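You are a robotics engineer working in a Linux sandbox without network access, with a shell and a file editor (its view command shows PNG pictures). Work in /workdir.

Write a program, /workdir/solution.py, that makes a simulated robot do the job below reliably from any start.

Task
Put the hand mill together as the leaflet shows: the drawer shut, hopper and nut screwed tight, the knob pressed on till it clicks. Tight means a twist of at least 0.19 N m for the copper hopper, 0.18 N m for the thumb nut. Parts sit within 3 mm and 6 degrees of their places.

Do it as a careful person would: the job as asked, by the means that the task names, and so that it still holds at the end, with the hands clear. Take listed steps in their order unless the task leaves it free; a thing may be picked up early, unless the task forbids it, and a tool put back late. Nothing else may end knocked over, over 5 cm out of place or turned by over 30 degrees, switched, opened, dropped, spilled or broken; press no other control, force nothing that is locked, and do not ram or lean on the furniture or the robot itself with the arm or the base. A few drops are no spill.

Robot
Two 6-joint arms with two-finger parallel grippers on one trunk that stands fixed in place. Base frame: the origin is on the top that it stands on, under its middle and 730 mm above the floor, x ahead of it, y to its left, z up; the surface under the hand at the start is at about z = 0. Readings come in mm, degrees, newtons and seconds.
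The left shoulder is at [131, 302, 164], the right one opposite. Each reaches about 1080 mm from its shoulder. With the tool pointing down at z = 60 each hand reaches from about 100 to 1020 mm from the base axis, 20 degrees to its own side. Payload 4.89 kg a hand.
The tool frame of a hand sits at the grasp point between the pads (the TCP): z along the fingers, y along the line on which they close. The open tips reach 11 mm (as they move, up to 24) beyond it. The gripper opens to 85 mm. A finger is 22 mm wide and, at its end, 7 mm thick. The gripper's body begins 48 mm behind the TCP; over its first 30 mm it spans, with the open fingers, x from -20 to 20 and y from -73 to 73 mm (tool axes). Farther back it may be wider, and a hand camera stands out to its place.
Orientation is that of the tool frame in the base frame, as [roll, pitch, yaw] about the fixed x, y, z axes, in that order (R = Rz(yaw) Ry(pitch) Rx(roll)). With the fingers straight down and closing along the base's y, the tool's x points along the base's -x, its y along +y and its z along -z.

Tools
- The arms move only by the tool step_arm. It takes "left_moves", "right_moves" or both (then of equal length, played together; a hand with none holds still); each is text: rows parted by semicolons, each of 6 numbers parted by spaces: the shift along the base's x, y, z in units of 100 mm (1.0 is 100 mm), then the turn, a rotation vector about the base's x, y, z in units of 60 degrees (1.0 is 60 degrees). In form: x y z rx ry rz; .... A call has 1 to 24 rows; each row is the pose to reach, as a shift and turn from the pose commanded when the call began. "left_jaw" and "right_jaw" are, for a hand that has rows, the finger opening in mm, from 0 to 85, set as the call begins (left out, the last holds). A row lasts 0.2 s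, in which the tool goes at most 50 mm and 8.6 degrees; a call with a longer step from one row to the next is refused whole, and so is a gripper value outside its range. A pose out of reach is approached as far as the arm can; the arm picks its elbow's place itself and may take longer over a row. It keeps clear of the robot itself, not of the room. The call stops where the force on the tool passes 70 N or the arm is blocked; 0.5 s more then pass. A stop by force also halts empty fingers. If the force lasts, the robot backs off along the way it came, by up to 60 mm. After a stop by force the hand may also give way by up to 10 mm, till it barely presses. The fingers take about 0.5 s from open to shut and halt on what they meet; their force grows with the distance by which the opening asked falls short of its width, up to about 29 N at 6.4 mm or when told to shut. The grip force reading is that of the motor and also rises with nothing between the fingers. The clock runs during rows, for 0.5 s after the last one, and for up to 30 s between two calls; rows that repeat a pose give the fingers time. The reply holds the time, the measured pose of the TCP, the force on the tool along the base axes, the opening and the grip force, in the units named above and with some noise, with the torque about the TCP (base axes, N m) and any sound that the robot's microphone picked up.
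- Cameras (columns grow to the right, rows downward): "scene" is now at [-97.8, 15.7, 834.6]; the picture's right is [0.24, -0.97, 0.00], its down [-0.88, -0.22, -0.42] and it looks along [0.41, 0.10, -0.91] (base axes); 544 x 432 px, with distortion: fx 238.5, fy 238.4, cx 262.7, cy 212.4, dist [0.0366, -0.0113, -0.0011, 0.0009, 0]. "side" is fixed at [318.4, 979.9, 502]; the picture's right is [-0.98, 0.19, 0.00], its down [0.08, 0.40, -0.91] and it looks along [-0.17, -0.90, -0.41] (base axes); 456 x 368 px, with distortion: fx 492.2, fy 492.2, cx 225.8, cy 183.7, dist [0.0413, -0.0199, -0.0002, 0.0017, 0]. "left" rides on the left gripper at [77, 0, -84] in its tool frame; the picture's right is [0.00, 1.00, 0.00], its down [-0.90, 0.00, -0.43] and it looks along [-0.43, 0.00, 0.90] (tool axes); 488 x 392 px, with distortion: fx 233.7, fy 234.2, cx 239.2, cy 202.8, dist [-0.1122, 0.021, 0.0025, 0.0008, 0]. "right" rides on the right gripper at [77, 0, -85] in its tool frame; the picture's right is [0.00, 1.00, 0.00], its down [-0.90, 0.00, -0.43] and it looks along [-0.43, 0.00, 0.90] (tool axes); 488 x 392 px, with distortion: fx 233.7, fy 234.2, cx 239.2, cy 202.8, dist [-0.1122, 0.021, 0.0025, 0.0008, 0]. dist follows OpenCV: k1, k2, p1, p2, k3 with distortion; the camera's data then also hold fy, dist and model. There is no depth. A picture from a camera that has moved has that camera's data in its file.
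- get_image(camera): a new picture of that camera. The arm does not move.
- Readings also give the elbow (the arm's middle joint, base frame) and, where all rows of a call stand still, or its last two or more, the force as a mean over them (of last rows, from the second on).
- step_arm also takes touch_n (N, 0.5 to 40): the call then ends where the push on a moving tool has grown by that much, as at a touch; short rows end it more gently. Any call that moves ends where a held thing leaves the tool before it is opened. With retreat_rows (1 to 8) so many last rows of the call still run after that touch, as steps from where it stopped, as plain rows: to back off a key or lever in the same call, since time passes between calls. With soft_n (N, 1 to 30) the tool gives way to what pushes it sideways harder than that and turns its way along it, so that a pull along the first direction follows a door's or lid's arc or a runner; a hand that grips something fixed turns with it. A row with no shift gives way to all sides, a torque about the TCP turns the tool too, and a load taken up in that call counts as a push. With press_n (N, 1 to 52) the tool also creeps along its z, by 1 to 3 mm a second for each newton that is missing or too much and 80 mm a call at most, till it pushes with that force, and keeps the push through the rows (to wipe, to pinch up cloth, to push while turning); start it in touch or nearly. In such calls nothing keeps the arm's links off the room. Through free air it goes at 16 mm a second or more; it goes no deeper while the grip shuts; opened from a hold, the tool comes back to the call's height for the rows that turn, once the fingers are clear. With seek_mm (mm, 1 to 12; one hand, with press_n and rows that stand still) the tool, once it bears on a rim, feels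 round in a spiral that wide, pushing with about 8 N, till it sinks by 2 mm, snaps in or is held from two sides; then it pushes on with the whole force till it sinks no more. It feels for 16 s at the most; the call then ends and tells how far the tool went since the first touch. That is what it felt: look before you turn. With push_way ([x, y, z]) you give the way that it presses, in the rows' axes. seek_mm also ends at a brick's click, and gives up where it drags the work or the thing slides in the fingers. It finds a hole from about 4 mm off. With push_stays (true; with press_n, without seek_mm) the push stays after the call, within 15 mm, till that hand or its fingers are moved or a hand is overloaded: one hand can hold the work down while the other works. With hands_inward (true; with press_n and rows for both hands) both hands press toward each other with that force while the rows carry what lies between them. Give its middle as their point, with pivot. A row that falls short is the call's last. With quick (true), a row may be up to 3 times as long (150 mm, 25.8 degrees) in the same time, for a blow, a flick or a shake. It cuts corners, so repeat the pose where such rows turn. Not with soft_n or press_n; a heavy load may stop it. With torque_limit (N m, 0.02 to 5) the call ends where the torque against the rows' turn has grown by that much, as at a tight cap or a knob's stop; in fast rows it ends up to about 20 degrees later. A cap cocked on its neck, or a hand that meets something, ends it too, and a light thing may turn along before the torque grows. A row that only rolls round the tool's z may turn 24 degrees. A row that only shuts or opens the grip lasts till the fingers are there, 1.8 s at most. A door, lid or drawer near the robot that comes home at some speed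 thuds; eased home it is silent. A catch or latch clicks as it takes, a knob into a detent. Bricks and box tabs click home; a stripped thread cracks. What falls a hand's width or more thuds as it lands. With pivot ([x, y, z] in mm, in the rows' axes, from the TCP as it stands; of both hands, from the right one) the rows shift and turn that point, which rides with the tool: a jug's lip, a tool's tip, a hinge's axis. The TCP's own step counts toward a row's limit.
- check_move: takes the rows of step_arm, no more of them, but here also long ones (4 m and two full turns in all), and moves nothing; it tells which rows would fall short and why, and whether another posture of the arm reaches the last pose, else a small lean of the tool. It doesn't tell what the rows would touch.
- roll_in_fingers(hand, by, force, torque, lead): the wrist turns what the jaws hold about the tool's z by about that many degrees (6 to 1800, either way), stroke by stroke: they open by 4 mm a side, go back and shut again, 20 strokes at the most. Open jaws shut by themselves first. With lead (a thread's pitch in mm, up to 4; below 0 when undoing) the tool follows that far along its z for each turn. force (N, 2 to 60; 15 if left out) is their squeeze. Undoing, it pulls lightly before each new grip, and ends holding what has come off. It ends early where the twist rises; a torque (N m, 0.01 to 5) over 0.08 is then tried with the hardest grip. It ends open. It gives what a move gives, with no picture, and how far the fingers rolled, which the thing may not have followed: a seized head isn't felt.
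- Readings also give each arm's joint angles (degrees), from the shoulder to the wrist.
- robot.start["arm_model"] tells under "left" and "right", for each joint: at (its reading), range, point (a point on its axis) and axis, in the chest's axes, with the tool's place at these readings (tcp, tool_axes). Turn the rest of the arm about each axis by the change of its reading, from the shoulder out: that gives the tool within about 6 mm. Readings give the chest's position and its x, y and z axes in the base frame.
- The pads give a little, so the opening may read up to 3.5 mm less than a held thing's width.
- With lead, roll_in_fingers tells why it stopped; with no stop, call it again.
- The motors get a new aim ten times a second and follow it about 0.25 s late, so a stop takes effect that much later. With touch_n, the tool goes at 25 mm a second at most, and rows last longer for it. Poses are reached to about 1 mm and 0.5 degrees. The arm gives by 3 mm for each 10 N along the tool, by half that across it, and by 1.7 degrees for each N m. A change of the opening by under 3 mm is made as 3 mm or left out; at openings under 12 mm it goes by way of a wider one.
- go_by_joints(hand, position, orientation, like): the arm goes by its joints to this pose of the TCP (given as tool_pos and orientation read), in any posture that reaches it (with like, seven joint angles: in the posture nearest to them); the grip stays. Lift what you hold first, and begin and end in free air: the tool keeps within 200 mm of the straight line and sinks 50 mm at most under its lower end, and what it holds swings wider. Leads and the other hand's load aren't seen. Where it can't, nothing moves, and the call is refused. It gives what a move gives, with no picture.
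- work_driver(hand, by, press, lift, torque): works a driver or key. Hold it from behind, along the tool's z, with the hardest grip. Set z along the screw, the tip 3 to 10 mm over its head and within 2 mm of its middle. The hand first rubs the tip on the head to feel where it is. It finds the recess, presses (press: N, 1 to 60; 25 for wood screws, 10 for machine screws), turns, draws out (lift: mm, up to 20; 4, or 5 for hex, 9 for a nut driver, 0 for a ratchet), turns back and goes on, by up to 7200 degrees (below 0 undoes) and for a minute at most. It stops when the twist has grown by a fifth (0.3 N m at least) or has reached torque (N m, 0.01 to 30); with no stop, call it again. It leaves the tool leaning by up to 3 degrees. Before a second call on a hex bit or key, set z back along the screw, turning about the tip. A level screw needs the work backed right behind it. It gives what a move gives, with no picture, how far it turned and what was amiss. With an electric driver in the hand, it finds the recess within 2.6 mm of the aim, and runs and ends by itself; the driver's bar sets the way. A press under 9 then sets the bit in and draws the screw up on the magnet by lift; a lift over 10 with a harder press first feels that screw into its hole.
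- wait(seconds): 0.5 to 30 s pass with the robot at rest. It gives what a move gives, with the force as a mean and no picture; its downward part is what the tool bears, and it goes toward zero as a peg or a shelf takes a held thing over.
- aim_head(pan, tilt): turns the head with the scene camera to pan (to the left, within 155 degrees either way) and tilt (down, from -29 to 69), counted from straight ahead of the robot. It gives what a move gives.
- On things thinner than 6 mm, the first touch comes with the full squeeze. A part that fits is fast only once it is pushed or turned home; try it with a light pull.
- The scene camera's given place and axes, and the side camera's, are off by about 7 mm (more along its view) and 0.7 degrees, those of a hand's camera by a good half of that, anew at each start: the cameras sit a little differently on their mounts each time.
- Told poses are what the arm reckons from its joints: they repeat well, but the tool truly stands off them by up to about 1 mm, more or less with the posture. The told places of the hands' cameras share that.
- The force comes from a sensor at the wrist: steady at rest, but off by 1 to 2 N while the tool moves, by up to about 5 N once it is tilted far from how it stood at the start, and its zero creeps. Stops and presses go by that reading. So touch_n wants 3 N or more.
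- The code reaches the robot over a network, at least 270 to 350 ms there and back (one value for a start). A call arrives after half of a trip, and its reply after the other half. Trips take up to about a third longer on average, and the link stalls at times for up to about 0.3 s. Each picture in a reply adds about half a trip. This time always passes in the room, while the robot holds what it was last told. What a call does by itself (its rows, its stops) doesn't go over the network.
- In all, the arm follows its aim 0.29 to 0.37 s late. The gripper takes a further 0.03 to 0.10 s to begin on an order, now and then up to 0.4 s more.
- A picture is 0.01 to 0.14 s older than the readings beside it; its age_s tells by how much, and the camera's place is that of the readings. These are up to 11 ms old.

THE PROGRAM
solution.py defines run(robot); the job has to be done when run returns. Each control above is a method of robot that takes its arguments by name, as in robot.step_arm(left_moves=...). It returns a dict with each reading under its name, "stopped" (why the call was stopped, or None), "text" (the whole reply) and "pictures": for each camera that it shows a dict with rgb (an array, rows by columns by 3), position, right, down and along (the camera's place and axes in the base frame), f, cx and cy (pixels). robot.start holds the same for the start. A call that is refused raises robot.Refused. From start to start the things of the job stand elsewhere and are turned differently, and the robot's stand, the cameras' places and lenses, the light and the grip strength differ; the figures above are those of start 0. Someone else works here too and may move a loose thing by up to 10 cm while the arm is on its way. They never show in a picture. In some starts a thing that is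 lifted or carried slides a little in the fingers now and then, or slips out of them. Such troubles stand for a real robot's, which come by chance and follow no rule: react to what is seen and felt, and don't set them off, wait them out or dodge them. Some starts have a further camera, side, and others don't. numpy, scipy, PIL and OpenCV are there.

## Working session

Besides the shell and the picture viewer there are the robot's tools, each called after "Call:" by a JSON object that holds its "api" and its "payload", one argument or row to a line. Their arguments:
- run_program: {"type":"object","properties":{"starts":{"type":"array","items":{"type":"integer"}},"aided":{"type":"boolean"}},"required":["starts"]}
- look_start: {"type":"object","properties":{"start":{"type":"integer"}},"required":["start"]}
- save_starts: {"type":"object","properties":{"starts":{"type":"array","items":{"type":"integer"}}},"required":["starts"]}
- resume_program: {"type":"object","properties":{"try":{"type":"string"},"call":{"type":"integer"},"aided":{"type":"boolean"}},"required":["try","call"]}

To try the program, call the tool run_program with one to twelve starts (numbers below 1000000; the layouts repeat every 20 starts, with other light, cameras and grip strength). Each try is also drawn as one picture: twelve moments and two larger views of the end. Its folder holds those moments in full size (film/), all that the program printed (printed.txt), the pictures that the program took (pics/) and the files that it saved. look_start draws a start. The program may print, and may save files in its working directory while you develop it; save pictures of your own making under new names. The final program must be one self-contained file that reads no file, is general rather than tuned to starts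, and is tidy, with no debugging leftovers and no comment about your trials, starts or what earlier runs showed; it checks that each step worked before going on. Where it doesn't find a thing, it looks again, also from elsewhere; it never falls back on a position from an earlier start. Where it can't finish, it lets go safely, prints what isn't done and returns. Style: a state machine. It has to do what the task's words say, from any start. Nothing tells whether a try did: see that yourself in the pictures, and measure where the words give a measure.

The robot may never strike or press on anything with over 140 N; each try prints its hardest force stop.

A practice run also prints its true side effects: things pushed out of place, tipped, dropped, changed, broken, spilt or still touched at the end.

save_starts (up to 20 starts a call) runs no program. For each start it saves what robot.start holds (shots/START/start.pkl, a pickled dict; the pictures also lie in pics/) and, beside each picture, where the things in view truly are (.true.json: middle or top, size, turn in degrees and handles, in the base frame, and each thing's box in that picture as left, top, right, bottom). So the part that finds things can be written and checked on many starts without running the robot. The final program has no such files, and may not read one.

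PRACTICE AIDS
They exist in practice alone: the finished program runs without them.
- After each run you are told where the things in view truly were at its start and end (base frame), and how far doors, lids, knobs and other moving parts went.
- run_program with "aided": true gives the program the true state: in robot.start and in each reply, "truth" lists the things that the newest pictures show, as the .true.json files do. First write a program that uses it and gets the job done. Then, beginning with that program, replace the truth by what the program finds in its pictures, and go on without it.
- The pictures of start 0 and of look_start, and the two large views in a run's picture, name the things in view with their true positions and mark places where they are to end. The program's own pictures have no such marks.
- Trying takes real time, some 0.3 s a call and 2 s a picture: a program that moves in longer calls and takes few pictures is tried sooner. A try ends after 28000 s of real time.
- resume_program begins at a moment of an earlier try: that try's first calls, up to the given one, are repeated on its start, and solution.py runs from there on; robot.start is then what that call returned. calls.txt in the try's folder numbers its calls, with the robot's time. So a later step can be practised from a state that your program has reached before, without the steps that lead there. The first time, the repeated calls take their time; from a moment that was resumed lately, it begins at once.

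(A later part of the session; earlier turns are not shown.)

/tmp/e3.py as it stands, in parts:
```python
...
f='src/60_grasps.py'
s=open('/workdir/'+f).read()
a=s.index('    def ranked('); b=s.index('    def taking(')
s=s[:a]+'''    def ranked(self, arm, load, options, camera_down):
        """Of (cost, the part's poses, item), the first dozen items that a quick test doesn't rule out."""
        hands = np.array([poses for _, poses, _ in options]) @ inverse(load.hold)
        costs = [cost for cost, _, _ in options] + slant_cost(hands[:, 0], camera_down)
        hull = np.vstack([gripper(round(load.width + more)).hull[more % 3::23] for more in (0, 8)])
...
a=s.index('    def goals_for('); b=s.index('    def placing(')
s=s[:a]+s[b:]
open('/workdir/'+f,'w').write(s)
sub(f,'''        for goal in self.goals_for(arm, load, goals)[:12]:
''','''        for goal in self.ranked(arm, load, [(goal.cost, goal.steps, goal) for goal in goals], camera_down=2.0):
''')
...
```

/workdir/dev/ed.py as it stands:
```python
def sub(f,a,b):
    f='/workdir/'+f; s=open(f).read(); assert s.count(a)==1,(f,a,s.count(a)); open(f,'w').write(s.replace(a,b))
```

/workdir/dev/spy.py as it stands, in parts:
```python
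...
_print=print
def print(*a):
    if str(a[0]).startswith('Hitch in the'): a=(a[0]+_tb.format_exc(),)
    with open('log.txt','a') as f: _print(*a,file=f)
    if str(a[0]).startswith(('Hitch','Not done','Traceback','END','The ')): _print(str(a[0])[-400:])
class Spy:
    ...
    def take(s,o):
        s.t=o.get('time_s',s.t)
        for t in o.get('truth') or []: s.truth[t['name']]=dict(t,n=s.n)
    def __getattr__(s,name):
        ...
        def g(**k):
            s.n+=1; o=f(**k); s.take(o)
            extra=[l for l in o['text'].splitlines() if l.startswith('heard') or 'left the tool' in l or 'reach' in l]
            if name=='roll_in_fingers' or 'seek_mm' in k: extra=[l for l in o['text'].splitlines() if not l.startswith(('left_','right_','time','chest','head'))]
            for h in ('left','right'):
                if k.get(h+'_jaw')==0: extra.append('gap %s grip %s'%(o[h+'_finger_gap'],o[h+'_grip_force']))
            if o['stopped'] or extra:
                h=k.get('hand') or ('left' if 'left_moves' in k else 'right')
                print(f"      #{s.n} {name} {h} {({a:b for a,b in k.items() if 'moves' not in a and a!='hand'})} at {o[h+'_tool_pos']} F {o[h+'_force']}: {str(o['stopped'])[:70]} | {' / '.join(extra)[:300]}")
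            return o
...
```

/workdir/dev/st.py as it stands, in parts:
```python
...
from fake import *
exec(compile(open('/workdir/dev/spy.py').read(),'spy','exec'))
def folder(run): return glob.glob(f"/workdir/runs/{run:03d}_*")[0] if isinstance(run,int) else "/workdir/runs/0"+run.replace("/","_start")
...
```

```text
Not done: screw the hopper tight
Not done: put the lid in
Not done: put the collar in
Not done: put the crank in
Not done: put the nut in
Not done: screw the nut tight on the held crank
Not done: turn the crank to its place
Not done: put the knob in
Not done: press the knob on till it clicks
Not done: put the brush in
Not done: look the mill over
END #172 t 440 cpu 71

start 68: the program ran to its end; ended at 415 s after 161 calls; force stops 0; side effects: none; picture: runs/048_start68/film.png
truly, at the start (base frame, mm): hand mill stand middle [281.0, 8.0, 50.0], turned -15.0 degrees; spice drawer middle [253.0, 161.0, 30.0], turned -92.0 degrees; cone spindle middle [282.0, 245.0, 67.0], turned -83.0 degrees; grinding ring middle [264.0, 310.0, 24.0], turned 62.0 degrees; hopper lid middle [278.0, -145.0, 21.0], turned 14.0 degrees; setting collar middle [157.0, -151.0, 15.0], turned 122.0 degrees; mill crank middle [418.0, 2.0, 23.0], turned -100.0 degrees; mill brush middle [228.0, -257.0, 51.0], turned -92.0 degrees; copper hopper middle [360.0, 172.0, 42.0], turned -72.0 degrees; thumb nut middle [212.0, -123.0, 21.0], turned -92.0 degrees; crank knob middle [188.0, -248.0, 28.0], turned -81.0 degrees; hand mill leaflet middle [556.0, -276.0, 133.0], turned -88.0 degrees; lunch jar leaflet middle [577.0, 220.0, 133.0], turned -90.0 degrees; blue board middle [296.0, 10.0, 6.0], turned -92.0 degrees
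truly, at the end (base frame, mm): hand mill stand middle [281.0, 8.0, 50.0], turned -15.0 degrees; spice drawer middle [253.0, 161.0, 30.0], turned -92.0 degrees; cone spindle middle [282.0, 245.0, 67.0], turned -83.0 degrees; grinding ring middle [264.0, 310.0, 24.0], turned 62.0 degrees; hopper lid middle [278.0, -145.0, 21.0], turned 14.0 degrees; setting collar middle [157.0, -151.0, 15.0], turned 122.0 degrees; mill crank middle [418.0, 2.0, 23.0], turned -100.0 degrees; mill brush middle [228.0, -257.0, 51.0], turned -92.0 degrees; copper hopper middle [360.0, 172.0, 42.0], turned -72.0 degrees; thumb nut middle [212.0, -123.0, 21.0], turned -92.0 degrees; crank knob middle [188.0, -248.0, 28.0], turned -81.0 degrees; hand mill leaflet middle [556.0, -276.0, 133.0], turned -88.0 degrees; lunch jar leaflet middle [577.0, 220.0, 133.0], turned -90.0 degrees
^^
  File "solution.py", line 2709, in g
    print(f"      #{s.n} {name} {h} {({a:b for a,b in k.items() if 'moves' not in a and a!='hand'})} at {o[h+'_tool_pos']} F {o[h+'_force']}: {str(o['stopped'])[:70]} | {' / '.join(extra)[:300]}")
                                                                                                         ~^^^^^^^^^^^^^^^
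KeyError: 'right_tool_pos'

~~^^^^^^^^^^^^^
  File "solution.py", line 2709, in g
    print(f"      #{s.n} {name} {h} {({a:b for a,b in k.items() if 'moves' not in a and a!='hand'})} at {o[h+'_tool_pos']} F {o[h+'_force']}: {str(o['stopped'])[:70]} | {' / '.join(extra)[:300]}")
                                                                                                         ~^^^^^^^^^^^^^^^
KeyError: 'right_tool_pos'

~~^^^^^^^^^^^^^
  File "solution.py", line 2709, in g
    print(f"      #{s.n} {name} {h} {({a:b for a,b in k.items() if 'moves' not in a and a!='hand'})} at {o[h+'_tool_pos']} F {o[h+'_force']}: {str(o['stopped'])[:70]} | {' / '.join(extra)[:300]}")
                                                                                                         ~^^^^^^^^^^^^^^^
KeyError: 'right_tool_pos'

~~^^^^^^^^^^^^^
  File "solution.py", line 2709, in g
    print(f"      #{s.n} {name} {h} {({a:b for a,b in k.items() if 'moves' not in a and a!='hand'})} at {o[h+'_tool_pos']} F {o[h+'_force']}: {str(o['stopped'])[:70]} | {' / '.join(extra)[:300]}")
                                                                                                         ~^^^^^^^^^^^^^^^
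KeyError: 'right_tool_pos'

~~^^^^^^^^^^^^^
  File "solution.py", line 2709, in g
    print(f"      #{s.n} {name} {h} {({a:b for a,b in k.items() if 'moves' not in a and a!='hand'})} at {o[h+'_tool_pos']} F {o[h+'_force']}: {str(o['stopped'])[:70]} | {' / '.join(extra)[:300]}")
                                                                                                         ~^^^^^^^^^^^^^^^
KeyError: 'right_tool_pos'

Not done: put the drawer in
Not done: shut the drawer
Not done: put the spindle in
Not done: put the ring in
Not done: put the hopper in
Not done: screw the hopper tight
Not done: put the lid in
Not done: put the collar in
Not done: put the crank in
Not done: put the nut in
Not done: screw the nut tight on the held crank
Not done: turn the crank to its place
Not done: put the knob in
Not done: press the knob on till it clicks
Not done: put the brush in
Not done: look the mill over
END #161 t 415 cpu 68

start 55: the program ran to its end; ended at 1280 s after 322 calls; force stops 0; side effects: none; picture: runs/048_start55/film.png
truly, at the start (base frame, mm): hand mill stand middle [228.0, 54.0, 50.0], turned 104.0 degrees; spice drawer middle [202.0, 200.0, 30.0], turned -90.0 degrees; cone spindle middle [438.0, 328.0, 49.0], turned -67.0 degrees; grinding ring middle [297.0, 337.0, 24.0], turned -13.0 degrees; hopper lid middle [372.0, -97.0, 21.0], turned -7.0 degrees; setting collar middle [286.0, -267.0, 13.0], turned 37.0 degrees; mill crank middle [248.0, -157.0, 23.0], turned -90.0 degrees; mill brush middle [190.0, -218.0, 51.0], turned -90.0 degrees; copper hopper middle [376.0, 248.0, 42.0], turned 61.0 degrees; thumb nut middle [107.0, -92.0, 9.0], turned -80.0 degrees; crank knob middle [354.0, -251.0, 28.0], turned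 -42.0 degrees; hand mill leaflet middle [527.0, -189.0, 133.0], turned -92.0 degrees; lunch jar leaflet middle [527.0, 270.0, 133.0], turned -90.0 degrees; blue board middle [250.0, 50.0, 6.0], turned -90.0 degrees
truly, at the end (base frame, mm): hand mill stand middle [228.0, 54.0, 50.0], turned 104.0 degrees; spice drawer middle [202.0, 200.0, 30.0], turned -90.0 degrees; cone spindle middle [438.0, 328.0, 49.0], turned -67.0 degrees; grinding ring middle [297.0, 337.0, 24.0], turned -13.0 degrees; hopper lid middle [372.0, -97.0, 21.0], turned -7.0 degrees; setting collar middle [286.0, -267.0, 13.0], turned 37.0 degrees; mill crank middle [248.0, -157.0, 23.0], turned -90.0 degrees; mill brush middle [190.0, -218.0, 51.0], turned -90.0 degrees; copper hopper middle [376.0, 248.0, 42.0], turned 61.0 degrees; thumb nut middle [107.0, -92.0, 9.0], turned -80.0 degrees; crank knob middle [354.0, -251.0, 28.0], turned -42.0 degrees; lunch jar leaflet middle [527.0, 270.0, 133.0], turned -90.0 degrees; hand mill leaflet middle [527.0, -189.0, 133.0], turned -92.0 degrees
^
  File "solution.py", line 2709, in g
    print(f"      #{s.n} {name} {h} {({a:b for a,b in k.items() if 'moves' not in a and a!='hand'})} at {o[h+'_tool_pos']} F {o[h+'_force']}: {str(o['stopped'])[:70]} | {' / '.join(extra)[:300]}")
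                                                                                                         ~^^^^^^^^^^^^^^^
KeyError: 'left_tool_pos'

~~~^^^^^^^^^^^^^
  File "solution.py", line 2709, in g
    print(f"      #{s.n} {name} {h} {({a:b for a,b in k.items() if 'moves' not in a and a!='hand'})} at {o[h+'_tool_pos']} F {o[h+'_force']}: {str(o['stopped'])[:70]} | {' / '.join(extra)[:300]}")
                                                                                                         ~^^^^^^^^^^^^^^^
KeyError: 'left_tool_pos'

~~~^^^^^^^^^^^^^
  File "solution.py", line 2709, in g
    print(f"      #{s.n} {name} {h} {({a:b for a,b in k.items() if 'moves' not in a and a!='hand'})} at {o[h+'_tool_pos']} F {o[h+'_force']}: {str(o['stopped'])[:70]} | {' / '.join(extra)[:300]}")
                                                                                                         ~^^^^^^^^^^^^^^^
KeyError: 'left_tool_pos'

~~~^^^^^^^^^^^^^
  File "solution.py", line 2709, in g
    print(f"      #{s.n} {name} {h} {({a:b for a,b in k.items() if 'moves' not in a and a!='hand'})} at {o[h+'_tool_pos']} F {o[h+'_force']}: {str(o['stopped'])[:70]} | {' / '.join(extra)[:300]}")
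                                                                                                         ~^^^^^^^^^^^^^^^
KeyError: 'left_tool_pos'

~~~^^^^^^^^^^^^^
  File "solution.py", line 2709, in g
    print(f"      #{s.n} {name} {h} {({a:b for a,b in k.items() if 'moves' not in a and a!='hand'})} at {o[h+'_tool_pos']} F {o[h+'_force']}: {str(o['stopped'])[:70]} | {' / '.join(extra)[:300]}")
                                                                                                         ~^^^^^^^^^^^^^^^
KeyError: 'left_tool_pos'

Not done: put the drawer in
Not done: shut the drawer
Not done: put the spindle in
Not done: put the ring in
Not done: put the hopper in
Not done: screw the hopper tight
Not done: put the lid in
Not done: put the collar in
Not done: put the crank in
Not done: put the nut in
Not done: screw the nut tight on the held crank
Not done: turn the crank to its place
Not done: put the knob in
Not done: press the knob on till it clicks
Not done: put the brush in
Not done: look the mill over
END #322 t 1279 cpu 662

start 72: the program ran to its end; ended at 454 s after 165 calls; force stops 0; side effects: none; picture: runs/048_start72/film.png
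truly, at the start (base frame, mm): hand mill stand middle [295.0, -25.0, 50.0], turned -90.0 degrees; spice drawer middle [247.0, 125.0, 30.0], turned -90.0 degrees; cone spindle middle [403.0, 253.0, 67.0], turned -126.0 degrees; grinding ring middle [254.0, 232.0, 24.0], turned -109.0 degrees; hopper lid middle [370.0, -174.0, 21.0], turned -90.0 degrees; setting collar middle [200.0, -150.0, 17.0], turned 116.0 degrees; mill crank middle [290.0, -198.0, 23.0], turned -90.0 degrees; mill brush middle [236.0, -293.0, 51.0], turned -90.0 degrees; copper hopper middle [417.0, 120.0, 42.0], turned 69.0 degrees; thumb nut middle [172.0, -89.0, 21.0], turned -55.0 degrees; crank knob middle [411.0, -263.0, 28.0], turned 35.0 degrees; lunch jar leaflet middle [577.0, 220.0, 133.0], turned -90.0 degrees; hand mill leaflet middle [565.0, -234.0, 133.0], turned -92.0 degrees; blue board middle [295.0, -25.0, 6.0], turned -90.0 degrees
truly, at the end (base frame, mm): hand mill stand middle [295.0, -25.0, 50.0], turned -90.0 degrees; spice drawer middle [247.0, 125.0, 30.0], turned -90.0 degrees; cone spindle middle [403.0, 253.0, 67.0], turned -126.0 degrees; grinding ring middle [254.0, 232.0, 24.0], turned -109.0 degrees; hopper lid middle [370.0, -174.0, 21.0], turned -90.0 degrees; setting collar middle [200.0, -150.0, 17.0], turned 116.0 degrees; mill crank middle [290.0, -198.0, 23.0], turned -90.0 degrees; mill brush middle [236.0, -293.0, 51.0], turned -90.0 degrees; copper hopper middle [417.0, 120.0, 42.0], turned 69.0 degrees; thumb nut middle [172.0, -89.0, 21.0], turned -55.0 degrees; crank knob middle [411.0, -263.0, 28.0], turned 35.0 degrees; hand mill leaflet middle [565.0, -234.0, 133.0], turned -92.0 degrees; lunch jar leaflet middle [577.0, 220.0, 133.0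], turned -90.0 degrees
^^^
  File "solution.py", line 2709, in g
    print(f"      #{s.n} {name} {h} {({a:b for a,b in k.items() if 'moves' not in a and a!='hand'})} at {o[h+'_tool_pos']} F {o[h+'_force']}: {str(o['stopped'])[:70]} | {' / '.join(extra)[:300]}")
                                                                                                         ~^^^^^^^^^^^^^^^
KeyError: 'left_tool_pos'

~~~^^^^^^^^^^^^^
  File "solution.py", line 2709, in g
    print(f"      #{s.n} {name} {h} {({a:b for a,b in k.items() if 'moves' not in a and a!='hand'})} at {o[h+'_tool_pos']} F {o[h+'_force']}: {str(o['stopped'])[:70]} | {' / '.join(extra)[:300]}")
                                                                                                         ~^^^^^^^^^^^^^^^
KeyError: 'left_tool_pos'

~~~^^^^^^^^^^^^^
  File "solution.py", line 2709, in g
    print(f"      #{s.n} {name} {h} {({a:b for a,b in k.items() if 'moves' not in a and a!='hand'})} at {o[h+'_tool_pos']} F {o[h+'_force']}: {str(o['stopped'])[:70]} | {' / '.join(extra)[:300]}")
                                                                                                         ~^^^^^^^^^^^^^^^
KeyError: 'left_tool_pos'

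~~~^^^^^^^^^^^^^
  File "solution.py", line 2709, in g
    print(f"      #{s.n} {name} {h} {({a:b for a,b in k.items() if 'moves' not in a and a!='hand'})} at {o[h+'_tool_pos']} F {o[h+'_force']}: {str(o['stopped'])[:70]} | {' / '.join(extra)[:300]}")
                                                                                                         ~^^^^^^^^^^^^^^^
KeyError: 'left_tool_pos'

~~~^^^^^^^^^^^^^
  File "solution.py", line 2709, in g
    print(f"      #{s.n} {name} {h} {({a:b for a,b in k.items() if 'moves' not in a and a!='hand'})} at {o[h+'_tool_pos']} F {o[h+'_force']}: {str(o['stopped'])[:70]} | {' / '.join(extra)[:300]}")
                                                                                                         ~^^^^^^^^^^^^^^^
KeyError: 'left_tool_pos'

Not done: put the drawer in
Not done: shut the drawer
Not done: put the spindle in
Not done: put the ring in
Not done: put the hopper in
Not done: screw the hopper tight
Not done: put the lid in
Not done: put the collar in
Not done: put the crank in
Not done: put the nut in
Not done: screw the nut tight on the held crank
Not done: turn the crank to its place
Not done: put the knob in
Not done: press the knob on till it clicks
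Not done: put the brush in
Not done: look the mill over
END #165 t 454 cpu 80
```

```bash
cd /workdir/dev; cat > /tmp/e.py <<'E'
from ed import sub
sub('dev/spy.py',"""            s.n+=1; o=f(**k); s.take(o)
""","""            s.n+=1; o=f(**k); s.take(o)
            if name=='check_move':
                if 'short' in o['text']: print(f"      #{s.n} check_move {o['text'][:200]}")
                return o
""")
sub('dev/spy.py',"""    if str(a[0]).startswith('Hitch in the'): a=(a[0]+_tb.format_exc(),)
""","""    if str(a[0]).startswith('Hitch in the'):
        with open('log.txt','a') as f: _print(_tb.format_exc(),file=f)
""")
sub('dev/spy.py',"_print(str(a[0])[-400:])","_print(str(a[0])[:130])")
E
python3 - < /tmp/e.py; cd ..; ./go; for s in 57 54 53 60 61 62 66 67 68 55 72; do echo $s $(grep -m1 search runs/048_start$s/log.txt | tr -d "':{}" | cut -c12-); awk '/Done: find/{exit} {print}' runs/048_start$s/log.txt | grep "note" | python3 -c "
import sys,re
for l in sys.stdin:
    m=re.search(r'err \[(.*?)\] tilt (\d+)/(\d+)',l)
    if m and (max(abs(float(v)) for v in m[1].split(','))>2.2 or abs(int(m[2])-int(m[3]))>6): print('   ',l.strip()[:110])
"; done; grep -v "^ *File\|^ *\^\|^ *~\|Trace" runs/048_start55/log.txt | grep "TAKE\|plan" | head -8
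```

```text
57 drawer 0.59, crank 0.64, hopper 0.68, brush 0.65, lid 0.82, ring 0.74, knob 0.74, collar 0.71, nut 0.64, spindle 0.55
54 drawer 0.76, crank 0.51, hopper 0.69, brush 0.69, lid 0.76, ring 0.75, knob 0.56, collar 0.56, nut 0.5, spindle 0.66
53 drawer 0.74, crank 0.51, hopper 0.61, brush 0.72, lid 0.79, ring 0.71, knob 0.64, collar 0.8, nut 0.56, spindle 0.51
60 drawer 0.72, crank 0.55, hopper 0.49, brush 0.62, lid 0.77, ring 0.58, knob 0.47, collar 0.4, nut 0.65, spindle 0.51
    #43 note hopper [-124.0, 397.8, 28.8] err [-524.0, 105.8, -13.2] tilt 90/0 sc
61 drawer 0.79, crank 0.61, hopper 0.58, brush 0.74, lid 0.68, ring 0.71, knob 0.63, collar 0.5, nut 0.49, spindle 0.49
    #44 note spindle [359.5, 339.5, 9.3] err [2.5, -6.5, -0.7] tilt 97/97 sc
62 drawer 0.69, crank 0.62, hopper 0.64, brush 0.73, lid 0.46, ring 0.71, knob 0.47, collar 0.59, nut 0.71, spindle 0.45
66 drawer 0.62, crank 0.61, hopper 0.54, brush 0.64, lid 0.67, ring 0.62, knob 0.61, collar 0.6, nut 0.29, spindle 0.5
    #44 note nut [516.3, -220.6, 14.4] err [-1.7, 1.4, 5.4] tilt 78/178 sc
67 drawer 0.71, crank 0.59, hopper 0.63, brush 0.7, lid 0.79, ring 0.73, knob 0.66, collar 0.49, nut 0.51, spindle 0.48
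    #46 note collar [111.5, -128.2, 14.7] err [0.5, -0.2, 0.7] tilt 134/42 sc
68 drawer 0.66, crank 0.55, hopper 0.7, brush 0.72, lid 0.77, ring 0.61, knob 0.73, collar 0.52, nut 0.69, spindle 0.5
55 drawer 0.76, crank 0.61, hopper 0.48, brush 0.24, lid 0.67, ring 0.65, knob 0.67, collar 0.55, nut 0.47, spindle 0.34
    #44 note brush [293.2, 111.7, 20.0] err [103.2, 329.7, -31.0] tilt 88/0 sc
    #51 note spindle [298.0, 96.9, 21.3] err [-140.0, -231.1, -27.7] tilt 97/44 sc
    #58 note spindle [303.6, 74.3, 21.4] err [-134.4, -253.7, -27.6] tilt 97/44 sc 0.26 0.35 0.31
72 drawer 0.78, crank 0.64, hopper 0.47, brush 0.68, lid 0.82, ring 0.75, knob 0.65, collar 0.73, nut 0.67, spindle 0.48
[TAKE drawer] #73 t 203 cpu 87
    plan ('drawer', 'left', 'lean', 0, 'open', 78, 'aside')
[TAKE drawer] #84 t 261 cpu 130
    plan ('drawer', 'left', 'lean', 0, 'open', 78, 'aside')
[TAKE drawer] #94 t 314 cpu 168
    plan ('drawer', 'left', 'lean', 0, 'open', 78, 'aside')
[TAKE drawer] #105 t 370 cpu 202
    plan ('drawer', 'left', 'lean', 0, 'open', 78, 'aside')
```

```bash
cd /workdir; head -30 runs/048_start55/log.txt | cut -c1-230; echo; head -24 runs/048_start60/log.txt | cut -c1-200; grep -n hopper runs/048_start60/log.txt | head -8 | cut -c1-160
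```

```text
[SURVEY None] #0 t 0 cpu 0
    #4 board [247.6, 51.5, 0.0] err [-22.6, -4.2, -0.3] tilt 0/0 yaw -179.2 [0.37, 0.37, 0.37, 0.39, 0.39, 0.4]
    #24 calib left [-2.0, -2.6, -4.5] [0.2, -0.2, 0.2] err [-29.4, -8.1, -0.2] tilt 0/0 yaw -179.8 sc 0.39 0.40 0.54
    #44 calib right [-1.4, 2.1, -2.0] [-0.3, 0.1, 0.2] err [-29.7, -7.8, -0.2] tilt 0/0 yaw -179.5 sc 0.54
    leaflets ['leaflet -1', 'leaflet 1'] [0.88, 0.88, 0.88, 0.68, 0.68, 0.68]
    search {'drawer': 0.76, 'crank': 0.61, 'hopper': 0.48, 'brush': 0.24, 'lid': 0.67, 'ring': 0.65, 'knob': 0.67, 'collar': 0.55, 'nut': 0.47, 'spindle': 0.34}
    #44 note drawer [202.7, 200.0, 29.3] err [0.7, 0.0, -0.7] tilt 0/0 yaw -0.0 sc 0.14 0.23 0.20
    #44 note crank [247.7, -156.9, 22.5] err [-0.3, 0.1, -0.5] tilt 0/0 yaw -0.1 sc 
    #44 note hopper [376.8, 248.5, 41.7] err [0.8, 0.5, -0.3] tilt 0/0 sc 
    #44 note brush [293.2, 111.7, 20.0] err [103.2, 329.7, -31.0] tilt 88/0 sc 
    #51 note lid [372.1, -97.1, 20.8] err [0.1, -0.1, -0.2] tilt 0/0 sc 0.06 0.17 0.17
    #51 note ring [297.6, 337.4, 23.7] err [0.6, 0.4, -0.3] tilt 0/0 sc 
    #51 note knob [354.1, -251.1, 27.6] err [0.1, -0.1, -0.4] tilt 0/0 sc 
    #51 note collar [285.5, -266.5, 13.4] err [-0.5, 0.5, 0.4] tilt 37/36 sc 
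    #51 note nut [107.4, -91.9, 8.6] err [0.4, 0.1, -0.4] tilt 0/0 sc 
    #51 note spindle [298.0, 96.9, 21.3] err [-140.0, -231.1, -27.7] tilt 97/44 sc 
    #58 note spindle [303.6, 74.3, 21.4] err [-134.4, -253.7, -27.6] tilt 97/44 sc 0.26 0.35 0.31
    search {'brush': 0.67}
    #73 note brush [190.0, -217.9, 49.4] err [-0.0, 0.1, -1.6] tilt 0/0 sc 0.03 0.68 0.67
Done: find everything
[TAKE drawer] #73 t 203 cpu 87
    plan ('drawer', 'left', 'lean', 0, 'open', 78, 'aside')
    #77 refit drawer True err [0.6, -0.2, -0.6] tilt 0/0 yaw -0.1 sc 0.80
Hitch in the reckoning: KeyError('left_tool_pos')Traceback (most recent call last):
  File "solution.py", line 2484, in run
    state = getattr(self, state.name.lower())()
  File "solution.py", line 2762, in g
    r=f(s,*a,**k)
  File "solution.py", line 2541, in take
    if self.hands.take(self.taking):

[SURVEY None] #0 t 0 cpu 0
    #4 board [288.6, 99.3, 0.0] err [-8.2, -10.5, -0.2] tilt 0/0 yaw 1.6 [0.41, 0.41, 0.41, 0.46, 0.49, 0.32]
    #24 calib left [2.4, 1.2, 8.5] [-0.4, 0.7, 0.1] err [-0.6, 0.4, -0.2] tilt 0/0 yaw 0.4 sc 0.49 0.32 0.72
    #43 calib right [0.5, 2.5, -5.2] [-0.0, 0.4, 0.0] err [-0.2, 0.3, -0.2] tilt 0/0 yaw 0.6 sc 0.71
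    leaflets ['leaflet -1', 'leaflet 1'] [0.83, 0.83, 0.83, 0.79, 0.79, 0.79]
    search {'drawer': 0.72, 'crank': 0.55, 'hopper': 0.49, 'brush': 0.62, 'lid': 0.77, 'ring': 0.58, 'knob': 0.47, 'collar': 0.4, 'nut': 0.65, 'spindle': 0.51}
    #43 note drawer [250.4, 252.5, 29.3] err [0.4, -0.5, -0.7] tilt 0/0 yaw 0.4 sc 0.21 0.46 0.47
    #43 note crank [446.8, 159.3, 10.5] err [-0.2, 0.3, -0.5] tilt 0/0 yaw 0.2 sc 
    #43 note hopper [-124.0, 397.8, 28.8] err [-524.0, 105.8, -13.2] tilt 90/0 sc 
    #43 note brush [235.0, -165.0, 49.4] err [1.0, 0.0, -1.6] tilt 0/0 sc 
    #43 note lid [309.1, -51.5, 20.8] err [0.1, 0.5, -0.2] tilt 0/0 sc 
    #43 note ring [258.1, 421.2, 21.4] err [0.1, -0.8, 0.4] tilt 27/27 sc 
    #43 note knob [139.0, -169.9, 13.3] err [-0.0, 0.1, -0.7] tilt 81/81 sc 
    #43 note collar [427.0, -211.3, 13.9] err [1.0, -1.3, 0.9] tilt 40/37 sc 
    #43 note nut [278.6, -161.7, 20.2] err [0.6, -0.7, -0.8] tilt 0/0 sc 
    #43 note spindle [196.9, 368.2, 67.0] err [-0.1, -0.8, -0.0] tilt 0/0 sc 
Done: find everything
[TAKE drawer] #43 t 90 cpu 39
    plan ('drawer', 'left', 'lean', 0, 'open', 78, '')
    #47 refit drawer True err [0.6, -0.4, -0.6] tilt 0/0 yaw 0.4 sc 0.75
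Hitch in the reckoning: KeyError('left_tool_pos')Traceback (most recent call last):
  File "solution.py", line 2484, in run
    state = getattr(self, state.name.lower())()
  File "solution.py", line 2762, in g
6:    search {'drawer': 0.72, 'crank': 0.55, 'hopper': 0.49, 'brush': 0.62, 'lid': 0.77, 'ring': 0.58, 'knob': 0.47, 'collar': 0.4, 'nut': 0.65, 'spindle': 0.51
9:    #43 note hopper [-124.0, 397.8, 28.8] err [-524.0, 105.8, -13.2] tilt 90/0 sc 
140:    search {'drawer': 0.75, 'crank': 0.49, 'hopper': 0.54, 'brush': 0.47, 'lid': 0.82, 'ring': 0.58, 'knob': 0.51, 'collar': 0.27, 'nut': 0.52, 'spindle': 0
143:    #93 note hopper [400.8, 291.9, 41.7] err [0.8, -0.1, -0.3] tilt 0/0 sc 
274:    search {'drawer': 0.73, 'crank': 0.52, 'hopper': 0.51, 'brush': 0.47, 'lid': 0.84, 'ring': 0.57, 'knob': 0.49, 'collar': 0.31, 'nut': 0.41, 'spindle': 0
277:    #153 note hopper [401.1, 292.2, 41.7] err [1.1, 0.2, -0.3] tilt 0/0 sc 
354:Not done: put the hopper in
355:Not done: screw the hopper tight
```

```bash
cd /workdir; ls; wc -l src/*
```

```text
dev
go
pics
runs
shots
solution.py
src
start0
tt.py
   106 src/10_geometry.py
     7 src/15_stuff.py
   201 src/20_shapes.py
    89 src/25_parts.py
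   161 src/30_robot.py
   252 src/40_vision.py
   275 src/45_search.py
   280 src/50_motion.py
   320 src/55_bench.py
   395 src/60_grasps.py
   325 src/70_hands.py
   248 src/80_job.py
  2659 total
```

```bash
cd /workdir; cat src/55_bench*
```

```text
# ======================================================================================
# The bench: what is known of the table and the mill, and the looks that keep it true.
# ======================================================================================

def pointing(place, yaw=0.0, lean=0.0):
    """A tool pose with the fingers down, turned by `yaw`, then leant so that the camera's side rises."""
    return shift(place) @ turn(Z * yaw) @ turn(Y * (180 + lean))


def viewpoint(target, yaw, lean, away):
    """The tool pose at which the camera sees a target from this far, well clear of the fingers."""
    T = pointing((0, 0, 0), yaw, lean)
    return shift(target - carry(T @ CAMERA @ turn(X * 14), Z * away)) @ T


def block(xs, ys, zs, at=None):
    """A space that the arms keep out of while it is not known what stands there."""
    return Model(Box(BACKDROP, xs, ys, zs, at))


class Bench:
    # For the left arm; the right one mirrors them. Sweeps: x and y from the board's middle, yaw, lean.
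    SWEEPS = ((50, 330, 0, 0), (-60, 330, 90, 0), (-190, 100, -30, 10), (-100, 290, -150, 5))
    ROUND_VIEWS = ((-150, 0), (-80, -30), (0, -25), (80, 0), (-60, 30))
    SIDES, LOW_SIDES = ((-110, -15), (0, -20), (110, -15)), ((-100, 25), (0, -20), (100, 25))
    FIRM = ('spindle', 'ring', 'hopper', 'lid', 'collar')   # parts that mark the mill's axis once they are in
    # How stiffly the mill holds a part, along and about the part's axes, where it is not just free to rise.
    PLAY = {'drawer': (3, 0.01, 100, 100, 100, 3), 'crank': (30, 30, 0.3, 10, 0.5, 0.01),
            'knob': (3, 3, 0.1, 3, 3, 100), 'brush': (10, 10, 0.1, 0.3, 0.3, 100)}

    def __init__(self, rig):
        self.rig = rig
        self.seated = []      # names of the parts that are in the mill
        self.proof = {}       # per loose part, the views that show it as it lies
        self.studied = set()  # (part, arm) where that arm has seen it from close by
        self.ground = None

    # ---- What is known ----

    def pose(self, name):
        return self.rig.things[name][1]

    def middle(self, name):
        return carry(self.pose(name), self.rig.things[name][0].middle)

    def others(self, *names):
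        """All known things but the named ones, and the parts in the hands."""
        held = [(arm.load.part.model, arm.pose @ arm.load.hold) for arm in self.rig.arms if arm.load]
        return held + [placed for name, placed in self.rig.things.items()
                       if name not in names and not name.startswith('unseen')]

    def note(self, part, T, views=(), seated=False):
        self.forget(part)
        self.rig.things.pop(f'unseen {part.name}', None)
        self.rig.things[part.name], self.proof[part] = (part.model, T), list(views)
        self.seated += [part.name] * seated

    def forget(self, part):
        if part.name in self.rig.things:
            self.rig.last_seen[part] = self.middle(part.name)
            del self.rig.things[part.name]
        self.seated = [name for name in self.seated if name != part.name]
        self.studied -= {(part, arm) for arm in self.rig.arms}

    def doubt(self, part):
        """Have a part looked for anew. Till it is found, the arms keep clear of where it was."""
        if part.name in self.rig.things:
            self.rig.things[f'unseen {part.name}'] = self.rig.things[part.name]
            self.forget(part)

    def crank_turn(self):
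        """Which way the crank points, in the stand's frame."""
        return bearing((inverse(self.pose('stand')) @ self.pose('crank'))[:3, 0])

    def seat(self, part, spin=0.0):
        """Where a part belongs. The knob's seat goes round with the crank."""
        around = self.crank_turn() if part.name == 'knob' else 0.0
        return self.pose('stand') @ turn(Z * around) @ shift(part.seat) @ turn(Z * spin)

    def entry(self, part, spin=0.0):
        """A part's poses on its way out of the mill."""
        return [shift(self.pose('stand')[:3, :3] @ offset) @ self.seat(part, spin) for offset in part.entry]

    def off_seat(self, part):
        """By how much a part in the mill misses its seat, in mm and in degrees of tilt."""
        T, seat = self.pose(part.name), self.seat(part)
        return norm(place_of(T) - place_of(seat)), angle_between(T[:3, 2], Z)

    def map_ground(self):
        middle = place_of(self.pose('board'))[:2]
        supports = [self.rig.things[name] for name in ('board', 'stand', *self.seated)]
        supports += [(LEAFLET, T) for model, T in self.rig.things.values() if model is EASEL]
        self.ground = Ground(middle - (420, 600), middle + (300, 600), supports)

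    # ---- Looking ----

    def look_at(self, arm, target, yaw, lean, away):
        """A list with one view of the target, from as near to the wanted side as the arm gets; else empty."""
        self.rig.employ(arm)
        changes = itertools.product((0, 30, 60), (0, -20, 20, -40, 40), (0, -10, 10, 25))
        for farther, turned, leant in sorted(changes, key=lambda c: c[0] / 30 + abs(c[1]) / 20 + abs(c[2]) / 10):
            T = viewpoint(target, yaw + turned, lean + leant, away + farther)
            posture = arm.linkage.posture(T)
            if posture is not None and self.rig.arm_room(arm, posture)[0] > 0 and self.rig.gets_to(arm, T):
                return [arm.look()]
        return []

    def look_around(self, target, away, arms=None, sides=SIDES):
        """Views of a target from several sides, by the first arm that gets more than one."""
        views, turned = [], self.rig.chance.uniform(-20, 20)
        for arm in arms or self.rig.nearer_first(target):
            for yaw, lean in sides:
                views += self.look_at(arm, target, yaw + turned, lean, away)
            if len(views) > 1:
                break
        return views

    def look_over(self, arm, scatter=0.0):
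        """Views of the arm's half of the table."""
        views, mirror = [], -arm.side
        for x, y, yaw, lean in self.SWEEPS + self.rig.chance.normal(size=(4, 4)) * scatter * (1, 1, 1, 0.2):
            views += self.look_at(arm, carry(self.pose('board'), (x, y * mirror, -BOARD_TOP)), yaw * mirror, lean, 330)
        return views

    # ---- The first survey ----

    def survey(self):
        """Find board, stand, leaflets and parts, and calibrate both hand cameras on the way."""
        things, views = self.rig.things, []
        things['unseen parts'] = block((215, 900), (-900, 900), (0, 130)), np.eye(4)
        things['unseen back'] = block((480, 900), (-900, 900), (0, 270)), np.eye(4)
        self.find_board_and_stand()
        for arm in self.rig.arms:
            views += self.look_over(arm)
            for yaw, lean in self.ROUND_VIEWS:
                views += self.look_at(arm, self.middle('stand'), -yaw * arm.side, lean, 245)
            self.calibrate(arm, [view for view in views if view.mount is arm.mount])
        things['board'] = BOARD, fit(BOARD, self.pose('board'), views, (8, 5, 3, 2), UPRIGHT, self.others('board'))
        self.find_leaflets(views)
        self.find(list(PARTS.values()), views)
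        del things['unseen parts']

    def find_board_and_stand(self):
        rig, views = self.rig, []
        for x, y, z, yaw in ((330, 260, 420, 0), (360, 170, 480, 25), (300, 330, 470, -30)):
            for arm in rig.arms:
                rig.travel(arm, pointing((x, -y * arm.side, z), -yaw * arm.side))
            views += [arm.look() for arm in rig.arms]
            board = scan_upright(BOARD, range(-12, 13, 3), 300 * X, 260, views, Ground((0, 0), (9, 9), []))
            ground = Ground((-120, -600), (700, 600), [(BOARD, board.pose)])
            stand = scan_upright(STAND, range(0, 360, 10), place_of(board.pose), 130, views, ground)
            if min(board.score, stand.score) > 0.15:
                break
        else:
            raise Hitch('the board with the stand is not to be seen')
        rig.things.update(board=(BOARD, board.pose), stand=(STAND, stand.pose))
        rig.things['unseen back'] = block((0, 150), (-540, 540), (0, 305), shift(160, 0, 0) @ turn(30 * Y)), board.pose
        x, y, _ = place_of(board.pose)
        rig.bounds[:, 1], rig.bounds[1, 0] = (y - 640, y + 690), x + 365

    def calibrate(self, arm, views):
        """Find how the hand's camera sits on its mount, from views of the stand from all sides and of the fingers."""
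        stand = self.pose('stand')
        views = [view for view in views if len(Trace(view, STAND, stand).points) > 60]
        stand = fit(STAND, stand, views, (12, 10, 8, 6, 4, 3), UPRIGHT, mount=arm.mount)
        stand = fit(STAND, stand, views, (6, 4, 3, 2, 2), UPRIGHT, mount=arm.mount, marks=PAD_SIDES)
        if len(views) < 3 or judged(STAND, stand, views).score < 0.35:
            arm.mount[:] = np.eye(4)
            raise Hitch(f'the {arm.name} camera could not be calibrated')
        self.rig.things['stand'] = STAND, stand

    def find_leaflets(self, views):
        """Once both are found, they take the place of the space kept free for them."""
        ledge, found = Ground((0, 0), (9, 9), [(block((-9, 99), (-9, 99), (0, LEAFLET.low[2])), np.eye(4))]), {}
        for side in (-1, 1):
            place = carry(self.pose('board'), (250, 240 * side, 0))
            chosen = best_views(views, place + (-50, 0, 60), 150, [], 5)
            leaflet = scan_upright(LEAFLET, range(-9, 10, 3), place, 90, chosen, ledge)
            if leaflet.score > 0.2:
                found[f'leaflet {side}'] = EASEL, leaflet.pose
        self.rig.things.update(found)
        if len(found) == 2:
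            del self.rig.things['unseen back']

    # ---- Loose parts ----

    def find(self, parts, views=()):
        """Look for parts in the given views, round where they were last, then all over the table, and again."""
        def batches():
            yield views
            for part in [part for part in parts if part in self.rig.last_seen and len(parts) < 3]:
                yield self.look_around(self.rig.last_seen[part] * (1, 1, 0) + 20 * Z, 310)
            for scatter in (0, 40, 60):
                for arm in self.rig.arms:
                    yield self.look_over(arm, scatter) + self.look_around(self.middle('stand'), 300, [arm])

        self.map_ground()
        search = Search(self.ground, self.others())
        for batch in filter(None, batches()):
            search.add_views(batch)
            for part, sighting in search.find([part for part in parts if part.name not in self.rig.things]).items():
                if sighting.score > search.LIKELY:
                    self.note(part, sighting.pose, sighting.views)
                    if sighting.score <= search.SURE and self.study(part, search=search):
                        search.add_things([self.rig.things[part.name]])
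            if all(part.name in self.rig.things for part in parts):
                return
        raise Hitch('not to be seen: ' + ', '.join(part.name for part in parts if part.name not in self.rig.things))

    def study(self, part, arm=None, search=None):
        """Look at a loose part from close by and from several sides; returns whether it is there."""
        place = self.middle(part.name)
        views = self.look_around(place, 195, arm and [arm])
        close = Search(self.ground, self.others(part.name))
        close.add_views(views)
        refitted = fit(part.model, self.pose(part.name), views, (8, 5, 3, 2, 2), None, close.known)
        sighting = best_of([close.at(part, place, ways_to_lie(part)), close.settled(part, refitted, views)])
        if search:
            search.add_views(views)
        if views and sighting.score < 0.3:
            self.forget(part)
            return False
        if views:
            self.note(part, sighting.pose, views)
        self.studied |= {(part, other) for other in self.rig.arms
                         if other is arm or any(view.mount is other.mount for view in views)}
        return True

    def refit(self, part, view):
        """Correct a part's pose by a new view; returns whether it still lies about where it did."""
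        T, blockers = self.pose(part.name), self.others(part.name)
        views = [view] + [old for old in self.proof[part] if old.mount is view.mount]
        stiffness = UPRIGHT if self.ground.bears_flat(part, T) else np.eye(6) * 0.3
        T = fit(part.model, T, views, (8, 5, 3, 2, 2), stiffness, blockers)
        in_sight = len(Trace(view, part.model, T, blockers).points) > 15
        if in_sight and judged(part.model, T, [view], blockers).score < 0.2:
            self.forget(part)
            return False
        self.rig.things[part.name] = part.model, T
        return True

    def refit_load(self, arm, view):
        """Correct the held part's pose in the hand, in which it may have slid or swung between the pads."""
        load, arm.load = arm.load, None
        hand, model, blockers = arm.pose, load.part.model, self.others()
        arm.load = load
        T, pads = hand @ load.hold, carry(hand, (0, 0, fingertip(arm.gap) - 6))

        def sighting(T, reaches, play):
            lever = hand[:3, :3].T @ (pads - carry(T, model.middle))
            T = fit(model, T, [view], reaches, stiffness_in(hand, play, lever), blockers)
            return judged(model, T, [view], blockers)

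        slides = np.array([(x, 0, z) for x in range(-9, 10, 3) for z in range(-9, 28, 3)]) @ hand[:3, :3].T
        choices = [(turn_about(pads, hand[:3, 1] * swing) @ T, slides) for swing in range(-30, 31, 10)]
        loose = (0.05, 200, 0.1, 100, 0.05, 100)
        kept = sighting(T, (5, 3, 2, 2), (20, 200, 40, 100, 2, 100))
        slid = best_of([sighting(T, (16, 12, 8, 5, 3, 2, 2), loose)]
                       + [sighting(T, (6, 4, 2, 2), loose) for T in likeliest(model, choices, [view], blockers, 3)])
        load.hold = inverse(hand) @ (slid if slid.score > max(kept.score + 0.14, 0.45) else kept).pose

    # ---- The mill ----

    def mill(self):
        """The stand with the parts that mark its axis, as one model, and everything else."""
        names, stand = ['stand'] + [name for name in self.seated if name in self.FIRM], self.pose('stand')
        model = joined(*((self.rig.things[name][0], inverse(stand) @ self.pose(name)) for name in names))
        return model, self.others(*names)

    def move_mill(self, stand):
        change = stand @ inverse(self.pose('stand'))
        for name in ['stand'] + self.seated:
            self.rig.things[name] = self.rig.things[name][0], change @ self.pose(name)

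    def refit_mill(self, arm, views):
        """Correct the mill's pose. If it is not where it was, look for it; returns whether the views held."""
        model, blockers = self.mill()
        fitted = fit(model, self.pose('stand'), views, (7, 4, 3, 2, 2), UPRIGHT, blockers)
        found = judged(model, fitted, views, blockers)
        if found.score > 0.25:
            self.move_mill(found.pose)
            return True
        place, yaw = self.middle('stand'), round(bearing(self.pose('stand')[:3, 0]))
        views = self.look_around(place, 360, [arm])
        board = Ground(place[:2] - 300, place[:2] + 300, [self.rig.things['board']])
        blockers = self.others('stand', *self.seated)
        found = scan_upright(model, range(yaw - 60, yaw + 61, 10), place, 130, views, board, blockers)
        if found.score < 0.25:
            raise Hitch('the mill is not to be seen')
        self.move_mill(found.pose)
        self.map_ground()
        return False

    def sight_in_mill(self, part, views):
        """Look for a part on its way into its seat. If it is there, note how it sits and return True.

        How far in it is, is taken as it was felt unless the views clearly show otherwise.
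        """
        model, seat, blockers = part.model, self.seat(part), self.others(part.name)
        way, free = seat[:3, :3] @ unit(part.entry[1]), np.array(self.PLAY.get(part.name, (30, 30, 0.1, 3, 3, 100)))
        held = np.r_[np.maximum(free[:3], 30 * abs(unit(part.entry[1]))), free[3:]]
        shifts, turns = np.arange(-2.0, norm(part.entry[1]) + 4, 2)[:, None] * way, [np.eye(4)]
        if part.name == 'crank':
            turns = [turn(Z * spin) @ turn(Y * droop) for spin in range(0, 360, 4) for droop in (0, 7)]
            shifts, free = (0 * shifts[:1], held) if 'nut' in self.seated else (shifts, free)

        def sighting(T, play):
            T = fit(model, T, views, (5, 3, 2, 2), stiffness_in(T, play, -model.middle), blockers)
            return judged(model, T, views, blockers)

        choices = [(seat @ R, shifts) for R in turns]
        found = best_of(sighting(T, free) for T in likeliest(model, choices, views, blockers))
        if part.name in self.seated:
            T = self.pose(part.name).copy()
            T[:3, 3] = place_of(seat) + way * max((place_of(T) - place_of(seat)) @ way, 0)
            felt, found = sighting(T, held), best_of([found, sighting(T, free)])
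            found = found if found.score > max(felt.score + 0.08, 0.25) else felt
        if found.score > 0.2:
            self.note(part, found.pose, views, seated=True)
        return found.score > 0.2
```

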